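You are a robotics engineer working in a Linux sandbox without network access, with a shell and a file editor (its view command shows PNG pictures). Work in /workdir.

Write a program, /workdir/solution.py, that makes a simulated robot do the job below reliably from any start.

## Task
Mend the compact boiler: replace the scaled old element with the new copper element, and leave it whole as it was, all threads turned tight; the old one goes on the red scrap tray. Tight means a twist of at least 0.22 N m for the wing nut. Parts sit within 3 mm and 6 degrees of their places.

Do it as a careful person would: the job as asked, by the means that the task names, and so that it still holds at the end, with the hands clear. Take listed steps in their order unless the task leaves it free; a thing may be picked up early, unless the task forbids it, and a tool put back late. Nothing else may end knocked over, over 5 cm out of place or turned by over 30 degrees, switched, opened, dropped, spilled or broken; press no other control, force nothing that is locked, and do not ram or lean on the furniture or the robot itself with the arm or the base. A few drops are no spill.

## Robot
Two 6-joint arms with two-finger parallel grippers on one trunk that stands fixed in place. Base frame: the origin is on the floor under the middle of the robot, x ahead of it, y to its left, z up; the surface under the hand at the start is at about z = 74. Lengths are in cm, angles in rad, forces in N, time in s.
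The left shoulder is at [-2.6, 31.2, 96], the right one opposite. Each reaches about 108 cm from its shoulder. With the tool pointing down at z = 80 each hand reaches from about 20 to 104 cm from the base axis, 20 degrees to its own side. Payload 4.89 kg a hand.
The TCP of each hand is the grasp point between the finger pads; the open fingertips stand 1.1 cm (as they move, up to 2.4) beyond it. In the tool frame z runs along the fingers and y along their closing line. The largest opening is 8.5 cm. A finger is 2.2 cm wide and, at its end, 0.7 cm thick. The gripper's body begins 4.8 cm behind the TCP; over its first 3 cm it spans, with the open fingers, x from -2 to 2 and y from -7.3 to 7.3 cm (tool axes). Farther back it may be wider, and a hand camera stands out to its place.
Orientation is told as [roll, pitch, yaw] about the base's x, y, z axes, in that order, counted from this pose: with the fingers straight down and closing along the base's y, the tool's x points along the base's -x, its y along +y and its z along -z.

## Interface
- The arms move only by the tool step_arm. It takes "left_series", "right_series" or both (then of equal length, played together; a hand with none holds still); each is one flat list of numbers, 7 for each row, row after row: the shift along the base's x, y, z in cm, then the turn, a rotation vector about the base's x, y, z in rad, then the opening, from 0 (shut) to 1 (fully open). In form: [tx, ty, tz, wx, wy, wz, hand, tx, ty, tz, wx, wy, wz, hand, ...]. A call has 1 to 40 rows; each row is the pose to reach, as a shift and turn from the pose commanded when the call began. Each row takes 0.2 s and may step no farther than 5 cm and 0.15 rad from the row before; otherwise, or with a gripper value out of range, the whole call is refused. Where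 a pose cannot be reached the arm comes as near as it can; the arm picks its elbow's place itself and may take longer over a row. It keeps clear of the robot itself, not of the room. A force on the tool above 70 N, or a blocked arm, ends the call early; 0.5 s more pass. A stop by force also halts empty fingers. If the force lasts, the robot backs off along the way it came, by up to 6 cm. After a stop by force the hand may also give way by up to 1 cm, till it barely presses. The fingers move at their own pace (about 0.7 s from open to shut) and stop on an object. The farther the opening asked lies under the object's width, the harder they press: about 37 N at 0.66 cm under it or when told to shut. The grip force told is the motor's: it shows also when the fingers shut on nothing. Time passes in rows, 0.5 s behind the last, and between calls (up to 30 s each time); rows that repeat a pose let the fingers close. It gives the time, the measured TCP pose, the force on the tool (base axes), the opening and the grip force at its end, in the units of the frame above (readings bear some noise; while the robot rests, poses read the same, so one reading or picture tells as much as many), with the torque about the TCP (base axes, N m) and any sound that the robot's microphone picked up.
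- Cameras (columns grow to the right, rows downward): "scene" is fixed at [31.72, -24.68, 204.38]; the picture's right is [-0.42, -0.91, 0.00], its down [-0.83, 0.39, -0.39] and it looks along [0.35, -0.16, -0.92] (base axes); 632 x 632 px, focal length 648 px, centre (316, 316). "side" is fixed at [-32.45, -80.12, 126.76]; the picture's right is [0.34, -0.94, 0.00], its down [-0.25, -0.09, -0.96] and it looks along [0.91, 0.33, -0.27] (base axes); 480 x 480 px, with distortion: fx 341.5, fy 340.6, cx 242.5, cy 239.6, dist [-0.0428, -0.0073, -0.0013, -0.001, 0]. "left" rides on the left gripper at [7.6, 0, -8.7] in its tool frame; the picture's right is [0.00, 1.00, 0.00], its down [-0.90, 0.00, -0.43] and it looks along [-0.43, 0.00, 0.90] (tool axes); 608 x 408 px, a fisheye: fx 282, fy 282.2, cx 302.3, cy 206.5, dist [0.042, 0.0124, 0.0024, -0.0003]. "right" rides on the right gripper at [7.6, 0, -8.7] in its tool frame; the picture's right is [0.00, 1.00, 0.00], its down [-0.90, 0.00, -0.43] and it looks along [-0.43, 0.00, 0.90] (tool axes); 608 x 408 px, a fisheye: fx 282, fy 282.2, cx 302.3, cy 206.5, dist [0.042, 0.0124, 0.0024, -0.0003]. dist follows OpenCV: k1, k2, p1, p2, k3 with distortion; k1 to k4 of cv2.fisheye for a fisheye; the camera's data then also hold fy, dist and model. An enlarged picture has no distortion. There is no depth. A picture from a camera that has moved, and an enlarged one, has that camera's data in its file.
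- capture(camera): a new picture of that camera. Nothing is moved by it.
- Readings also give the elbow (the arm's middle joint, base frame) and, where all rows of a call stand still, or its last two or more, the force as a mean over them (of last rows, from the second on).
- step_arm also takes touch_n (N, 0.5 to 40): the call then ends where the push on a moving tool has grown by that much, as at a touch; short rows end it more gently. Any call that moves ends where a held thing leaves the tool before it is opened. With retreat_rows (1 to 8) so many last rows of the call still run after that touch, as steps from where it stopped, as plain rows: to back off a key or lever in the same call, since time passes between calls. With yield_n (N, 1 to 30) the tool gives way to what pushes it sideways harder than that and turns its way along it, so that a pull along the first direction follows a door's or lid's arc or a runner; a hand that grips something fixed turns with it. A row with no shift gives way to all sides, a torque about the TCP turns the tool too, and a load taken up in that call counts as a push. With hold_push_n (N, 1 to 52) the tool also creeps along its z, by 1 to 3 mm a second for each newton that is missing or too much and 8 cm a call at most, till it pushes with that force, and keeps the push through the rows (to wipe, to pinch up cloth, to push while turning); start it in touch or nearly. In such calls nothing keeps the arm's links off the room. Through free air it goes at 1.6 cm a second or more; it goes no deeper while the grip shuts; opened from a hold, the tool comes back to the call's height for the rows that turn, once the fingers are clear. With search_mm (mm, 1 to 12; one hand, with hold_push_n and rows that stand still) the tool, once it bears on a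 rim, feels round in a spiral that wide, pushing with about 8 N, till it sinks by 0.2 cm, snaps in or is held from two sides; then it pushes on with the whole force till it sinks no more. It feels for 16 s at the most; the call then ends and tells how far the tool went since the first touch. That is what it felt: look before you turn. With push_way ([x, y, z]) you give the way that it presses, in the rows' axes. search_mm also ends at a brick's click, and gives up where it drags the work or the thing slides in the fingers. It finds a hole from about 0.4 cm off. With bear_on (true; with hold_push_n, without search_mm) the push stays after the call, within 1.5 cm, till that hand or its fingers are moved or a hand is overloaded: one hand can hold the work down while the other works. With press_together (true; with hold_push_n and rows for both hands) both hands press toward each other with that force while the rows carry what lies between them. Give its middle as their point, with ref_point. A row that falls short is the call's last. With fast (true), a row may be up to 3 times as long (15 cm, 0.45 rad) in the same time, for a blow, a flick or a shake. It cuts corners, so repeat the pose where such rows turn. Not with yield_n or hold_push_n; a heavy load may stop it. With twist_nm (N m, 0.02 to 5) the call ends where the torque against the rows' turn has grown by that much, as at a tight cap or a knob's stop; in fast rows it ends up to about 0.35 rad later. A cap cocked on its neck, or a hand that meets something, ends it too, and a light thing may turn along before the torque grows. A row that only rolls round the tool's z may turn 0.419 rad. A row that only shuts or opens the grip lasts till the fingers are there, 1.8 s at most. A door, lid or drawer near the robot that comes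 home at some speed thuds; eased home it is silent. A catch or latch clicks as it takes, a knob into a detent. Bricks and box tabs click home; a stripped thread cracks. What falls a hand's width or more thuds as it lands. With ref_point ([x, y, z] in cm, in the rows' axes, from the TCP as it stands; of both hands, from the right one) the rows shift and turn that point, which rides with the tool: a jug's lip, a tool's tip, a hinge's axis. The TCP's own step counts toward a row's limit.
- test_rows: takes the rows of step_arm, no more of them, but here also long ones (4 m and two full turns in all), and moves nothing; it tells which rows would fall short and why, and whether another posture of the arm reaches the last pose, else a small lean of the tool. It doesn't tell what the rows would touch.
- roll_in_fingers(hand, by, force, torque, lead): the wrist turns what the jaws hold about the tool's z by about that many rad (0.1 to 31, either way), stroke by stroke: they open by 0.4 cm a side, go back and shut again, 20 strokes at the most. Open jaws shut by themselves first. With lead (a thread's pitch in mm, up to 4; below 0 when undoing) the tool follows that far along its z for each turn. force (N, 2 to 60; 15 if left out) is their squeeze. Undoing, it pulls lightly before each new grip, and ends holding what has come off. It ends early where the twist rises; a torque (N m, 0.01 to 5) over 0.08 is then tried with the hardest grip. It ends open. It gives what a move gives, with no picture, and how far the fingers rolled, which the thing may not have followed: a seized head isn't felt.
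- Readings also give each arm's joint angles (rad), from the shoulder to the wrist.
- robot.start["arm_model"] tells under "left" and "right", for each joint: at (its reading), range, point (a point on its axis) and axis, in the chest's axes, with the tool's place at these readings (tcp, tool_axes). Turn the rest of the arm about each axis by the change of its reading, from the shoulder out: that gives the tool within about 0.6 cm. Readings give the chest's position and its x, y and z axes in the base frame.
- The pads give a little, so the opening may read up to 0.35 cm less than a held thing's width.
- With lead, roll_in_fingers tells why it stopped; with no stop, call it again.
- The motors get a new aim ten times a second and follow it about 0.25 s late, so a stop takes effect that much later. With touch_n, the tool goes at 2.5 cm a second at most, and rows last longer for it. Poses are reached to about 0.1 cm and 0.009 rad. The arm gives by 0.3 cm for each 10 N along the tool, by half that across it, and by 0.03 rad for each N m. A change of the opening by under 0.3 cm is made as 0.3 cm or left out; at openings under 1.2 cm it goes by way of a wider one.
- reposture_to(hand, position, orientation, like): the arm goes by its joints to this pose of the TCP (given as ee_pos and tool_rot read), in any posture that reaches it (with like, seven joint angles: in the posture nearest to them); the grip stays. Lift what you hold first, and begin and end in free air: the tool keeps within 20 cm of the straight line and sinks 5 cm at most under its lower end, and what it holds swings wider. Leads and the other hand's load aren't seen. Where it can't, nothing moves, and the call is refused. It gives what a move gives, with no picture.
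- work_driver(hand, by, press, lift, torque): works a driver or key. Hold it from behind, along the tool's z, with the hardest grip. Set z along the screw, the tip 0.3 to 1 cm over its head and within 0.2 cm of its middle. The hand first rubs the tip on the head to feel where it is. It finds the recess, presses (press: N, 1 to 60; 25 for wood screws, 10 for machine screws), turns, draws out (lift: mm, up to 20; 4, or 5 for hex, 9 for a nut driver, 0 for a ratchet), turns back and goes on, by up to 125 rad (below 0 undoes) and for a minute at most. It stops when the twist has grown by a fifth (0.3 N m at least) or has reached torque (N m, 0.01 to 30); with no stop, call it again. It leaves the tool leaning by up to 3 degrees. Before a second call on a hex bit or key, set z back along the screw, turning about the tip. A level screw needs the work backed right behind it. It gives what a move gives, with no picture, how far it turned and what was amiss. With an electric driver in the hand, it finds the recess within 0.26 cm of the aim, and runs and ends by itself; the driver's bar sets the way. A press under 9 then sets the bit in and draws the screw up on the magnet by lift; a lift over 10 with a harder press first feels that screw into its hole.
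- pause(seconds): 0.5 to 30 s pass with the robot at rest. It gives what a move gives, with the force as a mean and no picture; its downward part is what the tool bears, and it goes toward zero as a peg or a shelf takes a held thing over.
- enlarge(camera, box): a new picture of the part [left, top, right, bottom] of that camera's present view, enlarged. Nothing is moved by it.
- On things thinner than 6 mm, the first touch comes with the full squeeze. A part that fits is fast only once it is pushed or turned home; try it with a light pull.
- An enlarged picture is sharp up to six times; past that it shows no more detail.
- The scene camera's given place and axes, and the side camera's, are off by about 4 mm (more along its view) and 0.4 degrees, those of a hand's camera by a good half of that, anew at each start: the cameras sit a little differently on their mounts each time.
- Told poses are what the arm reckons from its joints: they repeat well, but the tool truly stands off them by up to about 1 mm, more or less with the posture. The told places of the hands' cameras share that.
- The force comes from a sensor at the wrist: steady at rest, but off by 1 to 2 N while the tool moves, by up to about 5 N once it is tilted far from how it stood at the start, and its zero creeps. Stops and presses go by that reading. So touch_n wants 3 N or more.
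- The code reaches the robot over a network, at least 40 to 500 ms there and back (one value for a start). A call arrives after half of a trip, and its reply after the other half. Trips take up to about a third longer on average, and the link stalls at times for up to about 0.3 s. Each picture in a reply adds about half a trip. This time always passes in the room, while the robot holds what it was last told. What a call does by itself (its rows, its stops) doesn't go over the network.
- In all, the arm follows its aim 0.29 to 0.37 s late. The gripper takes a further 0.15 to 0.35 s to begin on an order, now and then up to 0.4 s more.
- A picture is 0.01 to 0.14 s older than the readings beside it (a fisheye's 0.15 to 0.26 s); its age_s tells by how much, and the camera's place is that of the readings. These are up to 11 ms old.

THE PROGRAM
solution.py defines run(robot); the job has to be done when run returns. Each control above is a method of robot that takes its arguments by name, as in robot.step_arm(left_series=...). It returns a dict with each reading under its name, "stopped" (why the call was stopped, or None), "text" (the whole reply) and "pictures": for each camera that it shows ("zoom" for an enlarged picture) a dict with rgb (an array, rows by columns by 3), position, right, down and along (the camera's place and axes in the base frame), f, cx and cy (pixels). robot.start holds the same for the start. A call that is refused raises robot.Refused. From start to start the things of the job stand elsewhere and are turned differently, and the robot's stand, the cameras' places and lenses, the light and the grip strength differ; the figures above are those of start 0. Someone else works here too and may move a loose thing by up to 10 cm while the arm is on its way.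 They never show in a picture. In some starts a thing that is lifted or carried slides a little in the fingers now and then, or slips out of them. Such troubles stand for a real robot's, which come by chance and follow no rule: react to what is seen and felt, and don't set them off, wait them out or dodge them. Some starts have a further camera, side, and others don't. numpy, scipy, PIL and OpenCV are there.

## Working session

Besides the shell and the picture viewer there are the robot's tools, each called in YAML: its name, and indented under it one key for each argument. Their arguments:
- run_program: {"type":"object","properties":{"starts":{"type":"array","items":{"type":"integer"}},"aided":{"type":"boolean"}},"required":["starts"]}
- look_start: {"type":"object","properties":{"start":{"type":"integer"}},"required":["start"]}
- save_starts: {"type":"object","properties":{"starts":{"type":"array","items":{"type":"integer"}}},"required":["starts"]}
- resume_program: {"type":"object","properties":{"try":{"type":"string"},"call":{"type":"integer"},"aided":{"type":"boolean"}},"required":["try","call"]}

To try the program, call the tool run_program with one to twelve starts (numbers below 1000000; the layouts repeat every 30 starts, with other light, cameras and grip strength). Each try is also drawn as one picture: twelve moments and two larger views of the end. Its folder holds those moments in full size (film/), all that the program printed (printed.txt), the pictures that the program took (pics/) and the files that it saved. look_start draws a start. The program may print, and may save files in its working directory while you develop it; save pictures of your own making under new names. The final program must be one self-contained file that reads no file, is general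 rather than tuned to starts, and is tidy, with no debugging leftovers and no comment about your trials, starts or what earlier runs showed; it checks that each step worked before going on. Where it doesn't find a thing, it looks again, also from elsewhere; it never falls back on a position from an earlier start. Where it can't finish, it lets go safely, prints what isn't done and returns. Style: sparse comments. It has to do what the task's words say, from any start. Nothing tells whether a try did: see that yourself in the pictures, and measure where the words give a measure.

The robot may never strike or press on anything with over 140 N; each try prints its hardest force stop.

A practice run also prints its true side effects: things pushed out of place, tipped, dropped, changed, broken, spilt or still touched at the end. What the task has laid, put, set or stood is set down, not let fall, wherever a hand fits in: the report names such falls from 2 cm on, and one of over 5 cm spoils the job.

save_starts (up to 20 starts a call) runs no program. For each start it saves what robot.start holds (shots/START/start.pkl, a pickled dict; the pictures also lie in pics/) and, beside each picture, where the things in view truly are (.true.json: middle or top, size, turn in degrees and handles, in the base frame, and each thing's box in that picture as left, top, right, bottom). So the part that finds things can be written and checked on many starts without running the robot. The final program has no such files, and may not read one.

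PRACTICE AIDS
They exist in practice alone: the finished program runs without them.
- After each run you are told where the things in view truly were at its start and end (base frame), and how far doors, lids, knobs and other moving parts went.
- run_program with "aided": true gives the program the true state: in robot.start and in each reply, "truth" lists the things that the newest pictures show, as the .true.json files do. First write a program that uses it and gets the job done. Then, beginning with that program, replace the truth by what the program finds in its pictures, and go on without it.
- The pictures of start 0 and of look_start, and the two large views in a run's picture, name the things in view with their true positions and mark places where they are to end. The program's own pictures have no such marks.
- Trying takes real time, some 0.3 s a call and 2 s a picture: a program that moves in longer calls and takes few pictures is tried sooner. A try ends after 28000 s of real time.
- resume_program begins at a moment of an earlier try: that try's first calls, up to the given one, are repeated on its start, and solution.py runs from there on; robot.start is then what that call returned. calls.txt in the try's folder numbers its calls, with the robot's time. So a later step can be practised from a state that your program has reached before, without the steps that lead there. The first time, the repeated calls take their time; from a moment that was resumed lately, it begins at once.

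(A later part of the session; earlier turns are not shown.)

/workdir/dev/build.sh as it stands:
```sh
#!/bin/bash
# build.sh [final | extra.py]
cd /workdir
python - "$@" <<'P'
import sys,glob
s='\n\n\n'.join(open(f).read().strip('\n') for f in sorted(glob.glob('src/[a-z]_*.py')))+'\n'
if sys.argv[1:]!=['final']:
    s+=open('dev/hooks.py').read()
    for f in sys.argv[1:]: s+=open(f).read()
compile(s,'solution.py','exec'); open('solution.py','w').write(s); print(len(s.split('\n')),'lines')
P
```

```bash
cd /workdir && cat src/a_geom.py src/c_parts.py dev/hooks.py dev/mock.py
```

```text
import collections
import contextlib
import functools
import itertools
import math
import re

import cv2
import numpy as np
from scipy.spatial import ConvexHull

X, Y, Z = np.eye(3)
DOWN = np.diag([-1.0, 1.0, -1.0])


class Trouble(Exception):
    """A step did not work."""


# ---------------------------------------------------------------- poses

def rot(vector):
    return cv2.Rodrigues(np.asarray(vector, float))[0]


def rotvec(R):
    axis = np.array([R[2, 1] - R[1, 2], R[0, 2] - R[2, 0], R[1, 0] - R[0, 1]]) / 2
    sine, cosine = np.linalg.norm(axis), (np.trace(R[:3, :3]) - 1) / 2
    if cosine > -0.99:
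        return axis * (math.atan2(sine, cosine) / max(sine, 1e-12))
    outer = (R[:3, :3] + R[:3, :3].T) / 2 - cosine * np.eye(3)
    way = unit(outer[np.argmax(np.diag(outer))])
    return way * math.atan2(sine, cosine) * (1 if way @ axis >= 0 else -1)


def unit(vector):
    return vector / np.maximum(np.linalg.norm(vector, axis=-1, keepdims=True), 1e-12)


def wrap(angle, period=2 * math.pi):
    return (angle + period / 2) % period - period / 2


def pose(position=(0, 0, 0), R=np.eye(3)):
    T = np.eye(4)
    T[:3, :3], T[:3, 3] = R, position
    return T


def flat(x, y, z=0.0, yaw=0.0):
    return pose((x, y, z), rot(Z * yaw))


def inv(T):
    return pose(-T[:3, :3].T @ T[:3, 3], T[:3, :3].T)


def apply(T, points):
    return np.asarray(points, float) @ T[:3, :3].T + T[:3, 3]


def shifted(T, shift):
    return pose(T[:3, 3] + shift, T[:3, :3])


def turned(T, vector, about):
    R = rot(vector)
    return pose(about + R @ (T[:3, 3] - about), R @ T[:3, :3])


def between(A, B, share):
    R = rot(rotvec(B[:3, :3] @ A[:3, :3].T) * share) @ A[:3, :3]
    return pose(A[:3, 3] + (B[:3, 3] - A[:3, 3]) * share, R)


def gap(A, B):
    return np.linalg.norm(A[:3, 3] - B[:3, 3]), np.linalg.norm(rotvec(A[:3, :3] @ B[:3, :3].T))


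def differ(A, B, distance, angle):
    return np.any(np.greater(gap(A, B), (distance, angle)))


def heading(vector):
    return math.atan2(vector[1], vector[0])


def lean(axis):
    """The level rotation vector that takes the vertical onto this axis."""
    return unit(np.cross(Z, axis)) * math.acos(np.clip(axis[2], -1, 1))


def tilt(T):
    return math.acos(np.clip(T[2, 2], -1, 1))


def yaw_of(T):
    return heading(rot(-lean(T[:3, 2])) @ T[:3, 0])
# The boiler, the board and the table have their origin on the floor under the element, x away from the robot.
TABLE_TOP, BOARD_TOP, BOILER_TOP, NUT_SEAT = 74.0, 75.2, 90.2, 91.1
STUD, TUBE = 7.8, np.array([-10.2, -33.1, 83.6])
BOARD_SOLIDS = [box(-17.7, 15.3, -38, 38, TABLE_TOP, BOARD_TOP), prism(circle(1.2, *TUBE[:2]), BOARD_TOP, TUBE[2]),
                box(-0.7, 4.7, -32.6, -30.1, BOARD_TOP, 84.9), box(-0.7, 4.7, -22.0, -19.5, BOARD_TOP, 84.9)]
CASE = prism(plate(-13.0, 12.4, -12.4, 12.4, 3.6, 5), 75.8, 89.4, plate(-12.8, 12.2, -12.2, 12.2, 3.5, 5))
CASE_TOP = ring(plate(-12.25, 11.65, -11.6, 11.6, 3.0, 5), BOILER_TOP)
CASE_MARKS = [ring(plate(-10.62, -6.96, -8.78, -3.97), BOILER_TOP), ring(circle(0.8, -8.75, 8.0), BOILER_TOP + 0.05)]
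COVER_SOLIDS = [prism(fourfold([(5.42, 8.05), (5.1, 10.17), (4.27, 10.62)]), 0, 6.6,
                      fourfold([(5.1, 7.75), (4.8, 9.93), (3.87, 10.26)])), box(-1.2, 1.2, -4.35, 4.35, 6.6, 8.35)]
TRAY_SOLID = prism(plate(-9.6, 9.6, -8.7, 8.7, 1.0, 4), 0, 3.0, plate(-10, 10, -9, 9, 1.1, 4))

ROOM = Shape([], plain=[box(-23.5, 55, -125, 49, 70, TABLE_TOP), box(-150, 60, 50, 60, 0, 200),
                        box(21, 45, -60, -5, TABLE_TOP, 106), box(-3, 25, -75, -44, TABLE_TOP, 84),
                        box(-22, 18, -115, -70, TABLE_TOP, 79)])
BOARD = Shape(BOARD_SOLIDS, plain=[box(-0.7, 4.7, -32.6, -32.1, 84.9, 85.5), box(-0.7, 4.7, -20.0, -19.5, 84.9, 85.5)])
BOILER = Shape([prism(oval(4.17, 6.35, 2.6), 89.4, 90.68),
                *mirrored(prism(circle(0.89, 0, STUD), 89.4, 90.8),
                          np.vstack([prism(circle(0.39, 0, STUD), 90.8, 92.43), ring(circle(0.3, 0, STUD), 92.6)]))],
               [ring(fourfold([(5.81, 8.44), (5.48, 10.36), (4.5, 11.0)]), BOILER_TOP), *CASE_MARKS], 0.3,
               plain=[CASE, box(-12.2, -5.9, -11.5, 11.5, 89.4, BOILER_TOP), box(5.9, 11.6, -11.5, 11.5, 89.4, BOILER_TOP)])
SHUT_SOLIDS = [np.vstack([CASE, CASE_TOP]), *(solid + 89.4 * Z for solid in COVER_SOLIDS)]
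SHUT_BOILER = Shape(SHUT_SOLIDS, CASE_MARKS, 0.5)
BENCH = Shape([*SHUT_SOLIDS, *BOARD_SOLIDS, TRAY_SOLID + (0, 26.5, BOARD_TOP)], CASE_MARKS, 1.0)
TRAY = Shape([TRAY_SOLID], [ring(plate(-9.7, 9.7, -8.7, 8.7, 1.0, 4), 3.0)], 0.6)
TRAY_WALLS = Shape([], plain=[box(-10, 10, -9, 9, 0, 0.4),
                              *mirrored(box(9.4, 10, -9, 9, 0, 3), box(-10, 10, 8.4, 9, 0, 3))])
COVER = Shape(COVER_SOLIDS)
THERMOSTAT = Shape([np.vstack([prism(circle(2.0), 0, 1.76), ring(circle(1.8), 1.97)]), prism(circle(0.3), -7.9, 0)],
                   [ring(circle(0.72), 2.0)], 0.2)
WING = np.array([(x, y, z) for x in (-0.18, 0.18)
                 for y, z in [(0.55, 0.25), (1.66, 0.94), (1.79, 1.93), (1.31, 2.11), (0.55, 0.95)]])
NUT = Shape([prism(circle(0.78), 0, 1.04), *mirrored(WING)], [ring(circle(0.43), 1.04)], 0.12)
FRAME = Shape(mirrored(box(2.55, 2.8, -5.78, 5.78, 0, 1.38), box(2.0, 2.8, -5.78, 5.78, 0, 0.27),
                       box(-2.0, 2.0, 4.43, 5.78, 0, 0.27), box(-1.19, 1.19, 5.78, 7.04, 0, 0.27),
                       prism(circle(1.2, 0, STUD), 0, 0.27)), mirrored(ring(circle(0.48, 0, STUD), 0.27)), 0.3)
ELEMENT = Shape([prism(oval(3.6, 5.8, 2.6), 0, 0.5), prism(circle(1.1), 0.3, 3.0), prism(circle(0.58), -6.9, 0),
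                 *mirrored(prism(circle(0.38, 1.35, 2.95), -7.8, 0), prism(circle(0.38, 1.35, -2.95), -7.8, 0),
                           rod((1.35, -1.9, -8.82), (1.35, 1.9, -8.82), 0.38),
                           prism(circle(0.38, 0, 3.0), 0.3, 0.8), box(-0.04, 0.04, 2.69, 3.31, 0.8, 1.66))],
                [ring(oval(3.0, 5.2, 2.6), 0.6), ring(circle(0.41), 2.86)], 0.3)
SOCKET = Shape([prism(circle(1.2), BOARD_TOP - TUBE[2], 0)], [ring(circle(0.6), -0.25)], 0.2)
WRIST = Shape([prism(circle(4.2, count=12), -24, -8), box(3, 10, -2.5, 2.5, -13, -7)])
JOINT = Shape([prism(circle(6, count=8), -6, 6)], spacing=1.0)


def fingertip(opening):
    return np.interp(opening, [0, 1.5, 4.6, 7.0, 8.5], [2.4, 2.35, 2.0, 1.55, 1.1])


@functools.lru_cache
def fingers(opening):
    y, tip = opening / 2, fingertip(opening)
    knuckle = 5.2 + 0.25 * opening
    pad = box(-1.15, 1.15, y, y + 0.8, tip - 3.8, tip)
    finger = np.vstack([ring(plate(-0.7, 0.7, y + 0.7, y + 1.4), tip - 0.8),
                        ring(plate(-0.7, 0.7, y + 0.7, y + 2.0), tip - 3.8)])
    link = np.vstack([ring(plate(-1.7, 1.7, y + 0.4, y + 1.9), tip - 3.7),
                      ring(plate(-1.1, 1.1, y + 0.4, y + 3.9), tip - 4.2), ring(plate(-2.0, 2.0, 0.6, knuckle), -7.8)])
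    return Shape([*mirrored(pad, finger, link), box(-3.0, 3.0, -3.8, 3.8, -8.0, -6.0)], spacing=0.3)

# ================================================================ development hooks
import pickle, sys, time, traceback
np.set_printoptions(precision=2, suppress=True, linewidth=220)
_LOG = open('log.txt', 'w'); _REC = []; _S = dict(call=0, t=0, truth={}, job=None)
def _log(*a): print(f"[{_S['call']:4d} {_S['t']:6.1f}]", *a, file=_LOG, flush=True)
_NAMES = {'cover': 'service cover', 'thermostat': 'stem thermostat', 'left wing nut': 'wing nut', 'right wing nut': 'wing nut', 'clamp frame': 'clamp frame',
          'old element': 'scaled old element', 'new element': 'new copper element', 'scrap tray': 'scrap tray', 'boiler': 'compact boiler'}
class _Robot:
    def __init__(s, r): s.r = r; s.start = r.start; s.Refused = r.Refused; s.note(r.start)
    def note(s, rep):
        _S['t'] = rep.get('t', _S['t'])
        if rep.get('truth') is not None: _S['truth'] = rep['truth']
    def __getattr__(s, name):
        def call(**kw):
            rep = getattr(s.r, name)(**kw); _S['call'] += 1; s.note(rep)
            for p in (rep.get('pictures') or {}).values(): p['call'] = _S['pic'] = _S.get('pic', -1) + 1
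            if name == 'step_arm':
                side = 'left' if 'left_series' in kw else 'right'; ser = kw[side + '_series']; job = _S['job']
                B = inv(job.board.T) if job and job.board.T is not None else np.eye(4)
                ex = [l for l in rep['text'].split('\n') if not l.startswith(('t:', 'left_', 'right_', 'chest', 'left joints', 'right joints'))]
                _log(f"   {side[0]} n={len(ser)//7} {({k: v for k, v in kw.items() if 'series' not in k}) or ''} p={apply(B, rep[side+'_ee_pos'])} r={np.array(rep[side+'_tool_rot'])}",
                     f"f={np.array(rep[side+'_ft_force'])} tz={rep[side+'_ft_torque'][2]} w={rep[side+'_opening']} g={rep[side+'_grasp_force']}", ' | '.join(ex).replace("; the commanded pose now lies on the row's line, as far along as the tool got", '')[:260])
            return rep
        return call
def _vs(thing, T):
    c = [t for t in _S['truth'] or [] if t['name'] == _NAMES.get(thing.name) and 'centre' in t]
    if not c: return ''
    m = apply(T, thing.shape.middle); t = min(c, key=lambda t: np.linalg.norm(t['centre'] - m))
    return f"ERR {m - t['centre']} yaw {math.degrees(wrap(yaw_of(T) - math.radians(t['yaw'] + 90), math.pi)):.1f} tilt {math.degrees(tilt(T)):.1f}/{t.get('tilt')}"
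_fit = fit; _LAST = []; _PICS = {}
def _names(): return {id(v): k for k, v in globals().items() if isinstance(v, Shape)}
def _vrec(v): return dict(call=v.lens.get('call'), tool=v.tool, width=v.width, mount=v.arm.mount.copy() if v.arm else None, lens=v.lens)
def fit(shape, start, views, spread, reach, others=(), axes=None, calibrate=None):
    T, seen = _fit(shape, start, views, spread, reach, others, axes, calibrate)
    names = _names()
    _LAST.append(dict(shape=names[id(shape)], start=start, T=T, seen=seen, spread=spread, reach=reach, axes=axes, others=[(names[id(s)], P) for s, P in others], views=[_vrec(v) for v in views]))
    return T, seen
_vinit = View.__init__
def _vi(s, picture, arm=None): _vinit(s, picture, arm); s.width = arm.width if arm else None
View.__init__ = _vi
_OUT = open('fits.pkl', 'wb')
def _keep(r, kind, thing, job):
    r = dict(r, kind=kind, name=thing.name, truth=_S['truth'], call=_S['call'], board=job.board.T)
    r['views'] = [dict(v, lens=dict(v['lens'], rgb=cv2.imencode('.png', np.asarray(v['lens']['rgb']))[1] if kind in ('scan', 'measure') else None)) for v in r['views']]
    pickle.dump(r, _OUT); _OUT.flush()
def _wrap(name, who):
    f = getattr(Job, name)
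    def g(s, *a, **k):
        del _LAST[:]; thing = who(s, *a)
        try: return f(s, *a, **k)
        finally:
            if _LAST:
                r = _LAST[-1] if name == 'calibrate' else max(_LAST, key=lambda r: r['seen']); _keep(r, name, thing, s)
                L = inv(s.board.T) @ r['T']; d = (r['T'] - _LAST[0]['start'])[:3, 3]
                _log(f"{name} {thing.name}: seen {r['seen']:.2f} at {L[:3,3]} yaw {math.degrees(yaw_of(L)):.1f} moved {d} {_vs(thing, r['T'])}", np.r_[s.arm.mount[:3], 100 * s.arm.mount[3:]] if name == 'calibrate' else '')
            else: _log(name, thing.name, 'hidden')
            del _LAST[:]
    setattr(Job, name, g)
_wrap('check', lambda s, t, *a: t); _wrap('check_grip', lambda s: s.arm.part); _wrap('calibrate', lambda s: s.boiler)
_matches = Job.matches
def _m(s, thing, starts, views, *a):
    del _LAST[:]; t = time.process_time(); finds = _matches(s, thing, starts, views, *a); kind = 'scan' if len(views) == 1 else 'measure'
    if finds: _keep(dict(_LAST[0], T=finds[0][0], seen=finds[0][1]), kind, thing, s)
    _log(kind, thing.name, f'cpu {time.process_time() - t:.0f}', ' | '.join(f"{x:.2f} {apply(inv(s.board.T) @ T, thing.shape.middle)} t{tilt(T):.2f}" for T, x in finds[:4]), _vs(thing, finds[0][0]) if finds else '')
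    del _LAST[:]; return finds
Job.matches = _m
def _say(name):
    f = getattr(Job, name)
    def g(s, *a, **k):
        _log('>>', name, *[x.name if isinstance(x, Thing) else (x.base.name, x.pose[:3, 3], round(tilt(x.pose), 2)) if isinstance(x, Place) else (x.width, x.cost) if isinstance(x, Grip) else '' for x in a])
        r = f(s, *a, **k)
        if name == 'lower': _log('<<', name, r, 'height', round(s.height_over(a[0]), 2), _vs(s.arm.part, s.arm.pose @ s.arm.held))
        return r
    setattr(Job, name, g)
for _n in ('pick', 'put', 'lower', 'press', 'unscrew', 'tighten', 'locate', 'let_go', 'shove'):
    if hasattr(Job, _n): _say(_n)
_jinit = Job.__init__
def _ji(s, robot): _S['job'] = s; _jinit(s, robot)
Job.__init__ = _ji
_print = print
class _Limit(Exception): pass
def print(*a, **k):
    if 'file' not in k: _log('PRINT', *a); a = (f"[{_S['call']} {_S['t']}]", *a)
    _print(*a, **k)
    if 'file' not in k and 'Trying again' in str(a):
        _S['troubles'] = _S.get('troubles', 0) + 1 + 2 * ('not found' in str(a))
        if _S['troubles'] > _MAXTROUBLE: raise _Limit()
_MAXTROUBLE = 8
_run = run
def run(robot):
    try: _run(_Robot(robot))
    except _Limit: _print('dev limit')
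    except Exception: _print(traceback.format_exc()[-900:])
"""Kinematic dry run of the whole job on the known layouts: no pictures, no contact."""
import sys,json,time; sys.path.insert(0,'/workdir/dev')
import lib; from lib import *
from scipy.spatial.transform import Rotation as Rot
def truths(n):
    seen={}
    for f in glob.glob(f'/workdir/shots/{n}/pics/*.true.json'):
        d=json.load(open(f))
        for t in (d if isinstance(d,list) else d.get('things',d.get('truth',[]))): seen[t['name']]=t
    return seen
class Robot:
    class Refused(Exception): pass
    def __init__(s,n):
        s.start=pickle.load(open(f'/workdir/shots/{n}/start.pkl','rb')); s.t=0; s.job=None
        s.T={k:pose(s.start[k+'_ee_pos'],Rot.from_euler('xyz',s.start[k+'_tool_rot']).as_matrix()@DOWN) for k in('left','right')}
        s.w={'left':8.5,'right':8.5}; s.tq=0
    def step_arm(s,left_series=None,right_series=None,**kw):
        k='left' if left_series else 'right'; rows=np.array(left_series or right_series).reshape(-1,7); assert len(rows)<=40
        arm=s.job.arms[k=='right']; last=T0=s.T[k]; stopped=None
        for r in rows:
            T=pose(T0[:3,3]+r[:3],rot(r[3:6])@T0[:3,:3]); d,a=gap(T,last)
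            w=rotvec(T[:3,:3]@last[:3,:3].T)
            assert d<=5 and (a<=0.15 or (a<=0.419 and np.linalg.norm(np.cross(w,T[:3,2]))<0.03)),(d,a)
            p=arm.posture(T); assert p.slack>0.05 and abs(p.spin)<3.03,(p.slack,p.spin)
            assert abs(p.spin-arm.posture(last).spin)<1
            s.t+=0.2; last=T
            if 'touch_n' in kw and arm.part and getattr(s,'floor',None) is not None and (T@arm.held)[2,3]<s.floor+0.02: stopped='touch'; last=shifted(T,Z*(s.floor-(T@arm.held)[2,3])); break
        s.t+=0.8; s.T[k]=last; fz=0
        if getattr(s,'pulls',0)>0 and len(rows)>4 and r[6]==0: s.pulls-=1; fz=-6
        if 'twist_nm' in kw:
            s.turns-=1
            if s.turns==0: stopped='twist'; s.tq=0.15
        elif s.tq: s.tq+=0.09
        s.w[k]=r[6]*8.5 if r[6]>0 else s.gw
        return {k+'_ee_pos':last[:3,3].copy(),k+'_tool_rot':Rot.from_matrix(last[:3,:3]@DOWN).as_euler('xyz'),k+'_ft_force':[0,0,fz],k+'_ft_torque':[0,0,s.tq],k+'_opening':s.w[k],'text':'heard: snap','stopped':stopped}
class Dry(Job):
    def calibrate(s):
        for turn in -1.3,0,1.3: s.face(apply(s.boiler.T,(-1,0,92)),30 if s.cover.fixed else 23,turn)
        s.move_boiler(s.boiler.T); s.arm.calibrated=True
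    def check(s,t,reach=0): t.seen=True; return True
    def check_grip(s): return True
    def locate(s,t):
        s.turn_to(t.middle()+8*Z,8); assert s.face(t.middle(),31,0)
        if t is s.new and s.newT is not None: t.T=s.newT; s.newT=None
        t.seen=True
    def pick(s,part,grip):
        s.robot.gw=grip.width; s.robot.floor=None; s.p0=s.arm.posture(part.T@grip.pose); s.l0=np.linalg.norm(attitude(part.T@grip.pose)[1]); super().pick(part,grip)
    def lower(s,place):
        s.robot.floor=site(place)[2,3]; r=super().lower(place); s.robot.floor=None
        a=s.arm; p=a.posture(a.pose); L=inv(s.board.T)@site(place)
        print(f"   {a.part.name:15s} {a.side:5s} pick lean {s.l0:.2f} spin {s.p0.spin:5.2f} slack {s.p0.slack:4.1f} | put ({L[0,3]:.1f},{L[1,3]:.1f}) tilt {tilt(L):.1f} lean {np.linalg.norm(attitude(a.pose)[1]):.2f} spin {p.spin:5.2f} slack {p.slack:4.1f} w {a.grip.width}") if VERB else None
        return r
    def engage(s,nut,lowest): s.robot.gw=1.47; s.robot.floor=None; s.robot.tq=0; return super().engage(nut,lowest)
    def unscrew(s,nut):
        s.robot.pulls=4; super().unscrew(nut); s.p0=s.arm.posture(s.arm.pose); s.l0=np.linalg.norm(attitude(s.arm.pose)[1])
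    def tighten(s,nut): s.robot.turns=3; super().tighten(nut); s.robot.tq=0
def setup(n,newT=None):
    tr=truths(n); R=Robot(n); j=Dry(R); R.job=j
    B=flat(*tr['service cover']['centre'][:2],0,math.radians(tr['service cover']['yaw']+90))
    e=tr['new copper element']
    if newT is not None: j.newT=B@newT
    elif e['tilt']>40: j.newT=B@flat(11,-27.5,75.2,0)@j.new.standing(j.new.sides[0])
    else: j.newT=flat(*e['centre'][:2],84.4,math.radians(e['yaw']+90))
    R.capture=lambda camera:{'pictures':R.start['pictures']}
    lib.search=lambda *a:[B]; lib.fit=lambda s,T,*a,**k:(T,0.7)
    return j,B
def dry(n,newT=None):
    j,B=setup(n,newT); t0=time.time(); print('layout',n,'new at',(inv(B)@j.newT)[:3,3])
    for name,step,*a in j.steps():
        try: step(*a)
        except Trouble as e: print('   FAIL',name,e); return False
    print(f'   ok sim {j.robot.t:.0f}s cpu {time.time()-t0:.1f}s'); return True
VERB=True
if __name__=='__main__':
    for n in map(int,sys.argv[1:]): dry(n)
```

```bash
cd /workdir && dev/build.sh && (time python dev/mock.py 0 1 2 3 4 5 6 7 8 9 10 11 12 13 14 2>&1 | grep -v "pick lean")
```

```text
1651 lines
layout 0 new at [  9.892 -27.377  84.4  ]
   ok sim 551s cpu 3.4s
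layout 1 new at [  7.406 -26.824  84.4  ]
   ok sim 559s cpu 3.5s
layout 2 new at [ 11.    -27.5    84.393]
   ok sim 670s cpu 3.9s
layout 3 new at [  9.145 -28.113  84.4  ]
   ok sim 571s cpu 3.5s
layout 4 new at [ -5.333 -27.803  84.4  ]
   ok sim 557s cpu 3.9s
layout 5 new at [ 10.245 -29.761  84.4  ]
   ok sim 556s cpu 3.5s
layout 6 new at [  6.355 -27.634  84.4  ]
   ok sim 556s cpu 3.5s
layout 7 new at [ 10.407 -27.913  84.4  ]
   ok sim 593s cpu 3.6s
layout 8 new at [  9.127 -28.036  84.4  ]
   ok sim 560s cpu 3.7s
layout 9 new at [ 10.993 -27.227  84.4  ]
   ok sim 553s cpu 3.5s
layout 10 new at [ -5.102 -26.938  84.4  ]
   ok sim 643s cpu 3.6s
layout 11 new at [  6.314 -26.438  84.4  ]
   ok sim 566s cpu 3.4s
layout 12 new at [ 11.391 -29.136  84.4  ]
   ok sim 592s cpu 3.2s
layout 13 new at [ -7.645 -28.715  84.4  ]
   ok sim 575s cpu 7.6s
layout 14 new at [ -6.108 -27.992  84.4  ]
   ok sim 578s cpu 9.7s
real	1m8.517s
user	1m8.003s
sys	0m0.133s
```

```bash
cd /workdir && cat src/d_vision.py src/b_shape.py
```

```text
# ---------------------------------------------------------------- vision

MOUNT_SPREAD = np.array([0.3, 0.25, 0.35, 0.005, 0.005, 0.005])
SLOPES = 12


class View:
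    """A picture with its camera; a hand camera's place is corrected by its arm's calibration."""

    def __init__(self, picture, arm=None):
        self.lens, self.arm, self.rgb = picture, arm, np.asarray(picture['rgb'])
        axes = np.array([picture[key] for key in ('right', 'down', 'along')], float).T
        left, _, right = np.linalg.svd(axes)
        self.told = pose(picture['position'], left @ right)
        self.tool = arm.pose if arm else np.eye(4)
        self.hand = [(fingers(round(arm.width, 1)), arm.pose)] if arm else []
        self.load = [(arm.part.shape, arm.pose @ arm.held)] if arm and arm.part else []
        self.fields = {}

    def mounted(self, mount):
        camera = pose(self.told[:3, 3], self.tool[:3, :3])
        return camera @ twist(mount) @ inv(camera) @ self.told

    @property
    def frame(self):
        return self.mounted(self.arm.mount) if self.arm else self.told

    def project(self, points, frame=None):
        local = apply(inv(self.frame if frame is None else frame), points)
        return lens_pixels(self.lens, local)

    def contains(self, pixels, border=3):
        height, width = self.rgb.shape[:2]
        return ((pixels > border) & (pixels < (width - 1 - border, height - 1 - border))).all(axis=-1)

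    def scale(self, point):
        """Pixels for each cm at this point."""
        return self.lens['f'] / max(apply(inv(self.frame), point)[2], 1.0)

    def field(self, level):
        """Squared colour gradient with doubled angle, at a level of the picture pyramid."""
        if level not in self.fields:
            image = np.log(self.rgb.astype(np.float32) + 14)
            for _ in range(level):
                image = cv2.pyrDown(image)
            image = cv2.GaussianBlur(image, (0, 0), 0.7 if level else 1.1)
            grey = image.mean(axis=2, keepdims=True)
            image = grey * 0.5 + (image - grey) * 1.5
            dx, dy = (cv2.Sobel(image, cv2.CV_32F, *order) / 8 for order in ((1, 0), (0, 1)))
            field = np.dstack([(dx * dx - dy * dy).sum(axis=2), (2 * dx * dy).sum(axis=2)])
            floor = max(0.012 ** 2, 6 * np.median(np.linalg.norm(field, axis=2)))
            self.fields[level] = field / np.float32(floor)
        return self.fields[level]

    def votes(self, level, blur):
        """For each slope a picture of where edges run so, all stacked with gaps; the hand and its load are left out."""
        field = self.field(level)
        mask = np.ones(field.shape[:2], np.float32)
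        for shape, T in self.hand + self.load:
            for corners in shape.corners:
                pixels = np.clip(self.project(apply(T, corners)) / 2 ** level, -4000, 4000).astype(np.int32)
                cv2.fillConvexPoly(mask, cv2.convexHull(pixels), 0)
        field = field * (cv2.erode(mask, None) / (np.linalg.norm(field, axis=2) + 2))[..., None]
        field = cv2.GaussianBlur(field, (0, 0), blur)
        layers = [np.maximum(field @ np.float32([math.cos(angle), math.sin(angle)]), -0.2)
                  for angle in np.arange(SLOPES) * 2 * math.pi / SLOPES]
        return np.vstack([np.pad(layer, ((0, len(layer)), (0, 0))) for layer in layers])

    def visible(self, shape, T, others=()):
        eye = self.frame[:3, 3]
        index = shape.edges(apply(inv(T), eye))
        points = apply(T, shape.points[index])
        keep = self.contains(self.project(points))
        for other, place in [*others, *self.hand]:
            back = inv(place)
            keep[keep] = ~other.hides(apply(back, eye), apply(back, points[keep]))
        return index[keep]

    def exposure(self, shape, T, others):
        """The share of the shape's edges that are in the picture and behind nothing else."""
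        facing = shape.edges(apply(inv(T), self.frame[:3, 3]))
        return shape.weights[self.visible(shape, T, others)].sum() / (shape.weights[facing].sum() + 1)

    def normals(self, points, ways):
        pixels = self.project(points)
        along = unit(self.project(points + 0.02 * ways) - pixels)
        return pixels, along[:, ::-1] * (1, -1)

    def match(self, pixels, normals, blur):
        """For each sample the offset to the edge across it and the trust in that, both soft by blur pixels."""
        level = int(np.clip(math.log2(max(blur / 2.5, 1)), 0, 3))
        size = 2 ** level
        span = math.ceil(2.5 * blur / size) + 2
        steps = np.arange(-span, span + 1)
        grid = pixels[:, None] / size + normals[:, None] * steps[:, None]
        field = cv2.remap(self.field(level), grid.astype(np.float32), None, cv2.INTER_LINEAR)
        power = np.maximum((field * doubled(normals)[:, None]).sum(axis=2), 0)
        before, here, after = (np.sqrt(power[:, k:2 * span - 1 + k]) for k in range(3))
        peak = (here > before) & (here >= after)
        offsets = (steps[1:-1] + peak * 0.5 * (after - before) / np.maximum(2 * here - before - after, 1e-6)) * size
        votes = peak * here ** 2 / (here ** 2 + 1) * np.exp(-0.5 * (offsets / blur) ** 2)
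        chosen = votes * np.sqrt(here)
        return (chosen * offsets).sum(axis=1) / (chosen.sum(axis=1) + 1e-9), votes.max(axis=1)


def lens_pixels(lens, local):
    x, y, z = np.moveaxis(local, -1, 0)
    k = lens.get('dist')
    if lens.get('model') == 'fisheye':
        radius = np.hypot(x, y) + 1e-9
        angle = np.arctan2(radius, z)
        gain = angle * np.polyval([*k[3::-1], 1], angle ** 2) / radius
    else:
        gain = 1 / np.maximum(z, 1e-3)
        if k is not None:
            square = np.minimum((x * x + y * y) * gain ** 2, 2)
            gain = gain * (1 + k[0] * square + k[1] * square ** 2)
    return np.stack([lens['cx'] + lens['f'] * gain * x, lens['cy'] + lens.get('fy', lens['f']) * gain * y], axis=-1)


def doubled(normals):
    return np.c_[normals[:, 0] ** 2 - normals[:, 1] ** 2, 2 * normals[:, 0] * normals[:, 1]]


def twist(numbers):
    return pose(numbers[:3], rot(numbers[3:]))


def support(shape, T, views, others=(), strict=False):
    """The share of the expected edges that the pictures show; if strict, their weakest slope counts for half."""
    shares, weights = [0.0], [5.0]
    for view in views:
        index = view.visible(shape, T, others)
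        if len(index):
            pixels, normals = view.normals(apply(T, shape.points[index]), shape.ways[index] @ T[:3, :3].T)
            trust = view.match(pixels, normals, max(1.0, 0.035 * view.scale(apply(T, shape.middle))))[1]
            lengths = shape.weights[index]
            slopes = (normals @ circle(1, count=16).T) ** 4 * lengths[:, None]
            share, weakest = trust @ lengths / lengths.sum(), (trust @ slopes / (slopes.sum(axis=0) + 2)).min()
            shares.append((share + weakest) / 2 if strict else share)
            weights.append(lengths.sum())
    return np.average(shares, weights=weights)


def fit(shape, start, views, spread, reach, others=(), axes=None, calibrate=None):
    """Refines a pose on the edges within reach (cm). spread holds its six uncertainties in the given axes.

    With calibrate, that arm's camera mount is refined along with it."""
    axes = start if axes is None else axes
    rest = inv(axes) @ start
    mount = calibrate.mount.copy() if calibrate else np.zeros(6)
    numbers = np.r_[np.zeros(6), mount]
    sigma = np.r_[np.maximum(spread, 1e-5), MOUNT_SPREAD if calibrate else np.full(6, 1e-5)]
    free = np.flatnonzero(sigma > 2e-5)

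    def pixels_at(view, points, values):
        frame = view.mounted(values[6:]) if calibrate and view.arm is calibrate else None
        return view.project(apply(axes @ twist(values[:6]) @ rest, points), frame)

    T, chosen = start, None
    softness = [*np.geomspace(max(reach / 2, 0.04), 0.04, 3 + int(3 * math.log2(max(reach / 0.08, 1)))), 0.03, 0.03]
    for step, soft in enumerate(softness):
        if step % 3 == 0:
            chosen = [view.visible(shape, T, others) for view in views]
        H, g = np.diag(sigma[free] ** -2.0), -numbers[free] / sigma[free] ** 2
        for view, index in zip(views, chosen):
            if not len(index):
                continue
            points = shape.points[index]
            pixels, normals = view.normals(apply(T, points), shape.ways[index] @ T[:3, :3].T)
            blur = max(1.0, soft * view.scale(apply(T, shape.middle)))
            offsets, trust = view.match(pixels, normals, blur)
            J = np.array([((pixels_at(view, points, numbers + 1e-4 * np.eye(12)[k]) - pixels) * normals).sum(axis=1)
                          for k in free]) / 1e-4
            weight = trust * shape.weights[index] / (1.5 * blur) ** 2
            H, g = H + (J * weight) @ J.T, g + J @ (weight * offsets)
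        numbers[free] += np.linalg.solve(H, g)
        T = axes @ twist(numbers[:6]) @ rest
        if calibrate:
            calibrate.mount = numbers[6:].copy()
    return T, support(shape, T, views, others)


def best(finds):
    return max(finds, key=lambda found: found[1])


def quadratic(points):
    terms = np.c_[np.ones(len(points)), points]
    return np.stack([terms[:, a] * terms[:, b] for a in range(4) for b in range(a, 4)], axis=1).astype(np.float32)


def search(shape, stances, places, step, views, count):
    """The best few poses among all stances set at all places, which lie on a grid of that step."""
    scores = np.zeros((len(stances), len(places)), np.float32)
    for view in views:
        frame = view.frame
        extent = np.linalg.norm(places.mean(axis=0) - frame[:3, 3]) / 2.2
        tiles = np.unique((places - places.min(axis=0)) // extent, axis=0, return_inverse=True)[1].ravel()
        probes = np.array(list(itertools.product((-0.4, 0, 0.4), repeat=3))) * extent
        solver = np.linalg.pinv(quadratic(probes))
        for tile in range(tiles.max() + 1):
            members = np.flatnonzero(tiles == tile)
            middle = places[members].mean(axis=0)
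            terms = quadratic(places[members] - middle)
            size = step * view.scale(apply(stances[0], shape.middle) + middle)
            level = int(np.clip(round(math.log2(max(size / 3, 1))), 0, 4))
            votes = view.votes(level, max(0.5, 0.3 * size / 2 ** level))
            for row, stance in enumerate(stances):
                index = shape.sketch((frame[:3, 3] - middle - stance[:3, 3]) @ stance[:3, :3])
                points = apply(stance, shape.points[index]) + middle
                ahead = points + 0.02 * shape.ways[index] @ stance[:3, :3].T
                pixels = view.project(np.vstack([points + probes[:, None], ahead[None]]), frame) / 2 ** level
                du, dv = (pixels[-1] - pixels[len(probes) // 2]).T
                pixels[..., 1] += np.round(np.arctan2(-du, dv) / math.pi * SLOPES) % SLOPES * (len(votes) // SLOPES)
                spots = terms @ (solver @ pixels[:-1].reshape(len(probes), -1)).astype(np.float32)
                seen = cv2.remap(votes, spots.reshape(len(members), -1, 2), None, cv2.INTER_NEAREST)
                scores[row, members] += seen.mean(axis=1)
    found = []
    leaders = np.argpartition(-scores, 100 * count, axis=None)[:100 * count]
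    for leader in leaders[np.argsort(-scores.flat[leaders])]:
        row, column = divmod(leader, len(places))
        T = shifted(stances[row], places[column])
        near = [other for other in found if np.linalg.norm(apply(T - other, shape.middle)) < 2.5 * step]
        if len(near) < count / 3 and all(gap(T, other)[1] > 0.4 for other in near):
            found.append(T)
        if len(found) == count:
            break
    return found


def grid(middle, span, step):
    steps = [np.arange(-round(half / step), round(half / step) + 1) * step for half in np.broadcast_to(span, 2)]
    return np.array([(x, y, 0) for x in steps[0] for y in steps[1]]) + middle
# ---------------------------------------------------------------- shapes

def ring(points, z):
    return np.c_[points, np.full(len(points), z)]


def circle(radius, x=0.0, y=0.0, count=24):
    return oval(radius, radius, 2, count) + (x, y)


def oval(a, b, power, count=40):
    angle = (np.arange(count) + 0.5) * 2 * math.pi / count
    c, s = np.cos(angle), np.sin(angle)
    radius = (np.abs(c) ** power + np.abs(s) ** power) ** (-1 / power)
    return np.c_[a * radius * c, b * radius * s]


def plate(x0, x1, y0, y1, corner=0.0, steps=1):
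    """A rectangle with cut (one step) or rounded corners."""
    points = []
    for k, (x, y) in enumerate([(x1 - corner, y1 - corner), (x0 + corner, y1 - corner),
                                (x0 + corner, y0 + corner), (x1 - corner, y0 + corner)]):
        for angle in (k + np.linspace(0, 1, steps + 1 if corner else 1)) * math.pi / 2:
            points.append((x + corner * math.cos(angle), y + corner * math.sin(angle)))
    return np.array(points)


def fourfold(quarter):
    quarter = np.array(quarter, float)
    half = np.vstack([quarter, quarter[::-1] * (-1, 1)])
    return np.vstack([half, -half])


def prism(outline, z0, z1, top=None):
    return np.vstack([ring(outline, z0), ring(outline if top is None else top, z1)])


def box(x0, x1, y0, y1, z0, z1):
    return prism(plate(x0, x1, y0, y1), z0, z1)


def rod(a, b, radius):
    a, b = np.array(a, float), np.array(b, float)
    return apply(pose(a, rot(lean(unit(b - a)))), prism(circle(radius, count=16), 0, np.linalg.norm(b - a)))


def mirrored(*solids):
    """The solids and their copies half a turn round the vertical."""
    return [*solids, *(solid * (-1, -1, 1) for solid in solids)]


class Shape:
    """Convex solids with sample points along their edges; marks are closed lines drawn on them."""

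    def __init__(self, solids, marks=(), spacing=0.5, plain=()):
        self.planes, self.corners, self.sketches, samples = [], [], {}, []
        for index, points in enumerate([*solids, *plain]):
            hull = ConvexHull(points)
            self.planes.append(np.unique(hull.equations.round(5), axis=0))
            self.corners.append(points[hull.vertices])
            if index >= len(solids):
                continue
            for face, k in itertools.product(range(len(hull.simplices)), range(3)):
                other = hull.neighbors[face, k]
                n1, n2 = hull.equations[face, :3], hull.equations[other, :3]
                if face < other and n1 @ n2 < 0.9999:
                    samples.append((*points[np.delete(hull.simplices[face], k)], n1, n2, (n1 @ n2 < 0.87, 0, 0)))
        for line in marks:
            samples += [(a, b, Z, Z, (1, 1, 0)) for a, b in zip(line, np.roll(line, -1, axis=0))]
        samples = np.array(samples, float).reshape(-1, 5, 3)
        length = np.linalg.norm(samples[:, 1] - samples[:, 0], axis=1)
        counts = np.maximum(1, np.round(length / spacing)).astype(int)
        share = np.concatenate([[], *((np.arange(n) + 0.5) / n for n in counts)])[:, None]
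        a, b, self.side1, self.side2, kind = np.repeat(samples, counts, axis=0).transpose(1, 0, 2)
        self.points, self.ways = a + (b - a) * share, unit(b - a)
        self.crease, self.drawn = kind[:, 0] > 0, kind[:, 1]
        self.weights = np.repeat(length / counts, counts) / spacing
        self.hull = np.vstack(self.corners)
        self.low, self.high = self.hull.min(axis=0), self.hull.max(axis=0)
        self.middle, self.radius = (self.low + self.high) / 2, np.linalg.norm(self.high - self.low) / 2
        probes = np.vstack([self.hull, self.points])
        self.probes = probes[np.unique(np.floor(probes / (2 * spacing)), axis=0, return_index=True)[1]]

    def hides(self, eye, points):
        hidden = np.zeros(len(points), bool)
        for planes in self.planes:
            start = planes[:, :3] @ eye + planes[:, 3] + 0.03
            end = points @ planes[:, :3].T + planes[:, 3] + 0.03
            with np.errstate(divide='ignore', invalid='ignore'):
                crossing = start / (start - end)
            enter = np.where(start > 0, np.where(end < 0, crossing, 9), 0).max(axis=1)
            leave = np.where((start <= 0) & (end > 0), crossing, 1).min(axis=1)
            hidden |= enter < leave
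        return hidden

    def edges(self, eye):
        """The samples that show as edges from this place."""
        sight = eye - self.points
        front1, front2 = (sight * self.side1).sum(1) > 0, (sight * self.side2).sum(1) > 0
        index = np.flatnonzero((front1 != front2) | (front1 & self.crease))
        return index[~self.hides(eye, self.points[index] + 0.3 * self.drawn[index, None] * Z)]

    def sketch(self, eye, count=96):
        """So many evenly spread samples of the edges that show from about this side."""
        side = tuple(np.round(6 * unit(eye - self.middle)))
        if side not in self.sketches:
            index = self.edges(eye)
            length = np.cumsum(self.weights[index])
            self.sketches[side] = index[np.searchsorted(length, (np.arange(count) + 0.5) / count * length[-1])]
        return self.sketches[side]

    def distance(self, points, limit):
        """How near the points come, up to that limit."""
        points = points[((points > self.low - limit) & (points < self.high + limit)).all(axis=1)]
        if not len(points):
            return limit
        return min(limit, *((points @ planes[:, :3].T + planes[:, 3]).max(axis=1).min() for planes in self.planes))

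    def top(self, points):
        """The height of the shape at these places."""
        best = np.full(len(points), -np.inf)
        for planes in self.planes:
            upper = planes[planes[:, 2] > 0.01]
            height = (-(points[:, :2] @ upper[:, :2].T + upper[:, 3]) / upper[:, 2]).min(axis=1)
            inside = (np.c_[points[:, :2], height] @ planes[:, :3].T + planes[:, 3]).max(axis=1) < 0.01
            best = np.where(inside, np.maximum(best, height), best)
        return best


def clearance(moving, fixed, limit=3.0):
    """The least distance between two lists of shapes with their poses."""
    for (a, A), (b, B) in itertools.product(moving, fixed):
        if np.linalg.norm(apply(A, a.middle) - apply(B, b.middle)) < a.radius + b.radius + limit:
            relative = inv(B) @ A
            limit = min(limit, b.distance(apply(relative, a.probes), max(limit, 0.0)))
            limit = min(limit, a.distance(apply(inv(relative), b.probes), max(limit, 0.0)))
            if limit < -1:
                break
    return limit
```

run_program:
  starts: [31,34]
  aided: true

```text
start 31: the program ran to its end; ended at 962 s after 370 calls; force stops 0; side effects: none; picture: runs/015_start31/film.png
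truly, at the start (base frame, cm): new copper element middle [96.5, -5.8, 81.2], turned 107.0 degrees; service cover middle [87.7, 20.6, 93.6], turned -87.0 degrees; red scrap tray top [86.3, 47.1, 75.6], turned -87.0 degrees
truly, at the end (base frame, cm): new copper element middle [87.8, 20.6, 87.1], turned 94.0 degrees; service cover middle [87.8, 20.6, 93.6], turned -87.0 degrees; scaled old element middle [86.5, 46.9, 81.6], turned -27.0 degrees; red scrap tray top [86.4, 47.1, 75.6], turned -87.0 degrees
[147 429.4] Trying again: the new element is not where it was.
[370 962.0] The boiler is mended.

start 34: the program ran to its end; ended at 988 s after 360 calls; force stops 0; side effects: none; picture: runs/015_start34/film.png
truly, at the start (base frame, cm): new copper element middle [74.5, -16.6, 81.2], turned 101.0 degrees; service cover middle [80.8, 11.0, 93.6], turned -93.0 degrees; red scrap tray top [81.9, 37.4, 75.6], turned -93.0 degrees; scrap tray middle [81.9, 37.4, 76.7], turned -93.0 degrees
truly, at the end (base frame, cm): new copper element middle [80.8, 11.0, 87.1], turned 88.0 degrees; service cover middle [80.8, 11.0, 93.6], turned -93.0 degrees; scaled old element middle [82.1, 37.4, 81.6], turned -32.0 degrees; red scrap tray top [81.9, 37.5, 75.6], turned -93.0 degrees
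[360 988.4] The boiler is mended.
```

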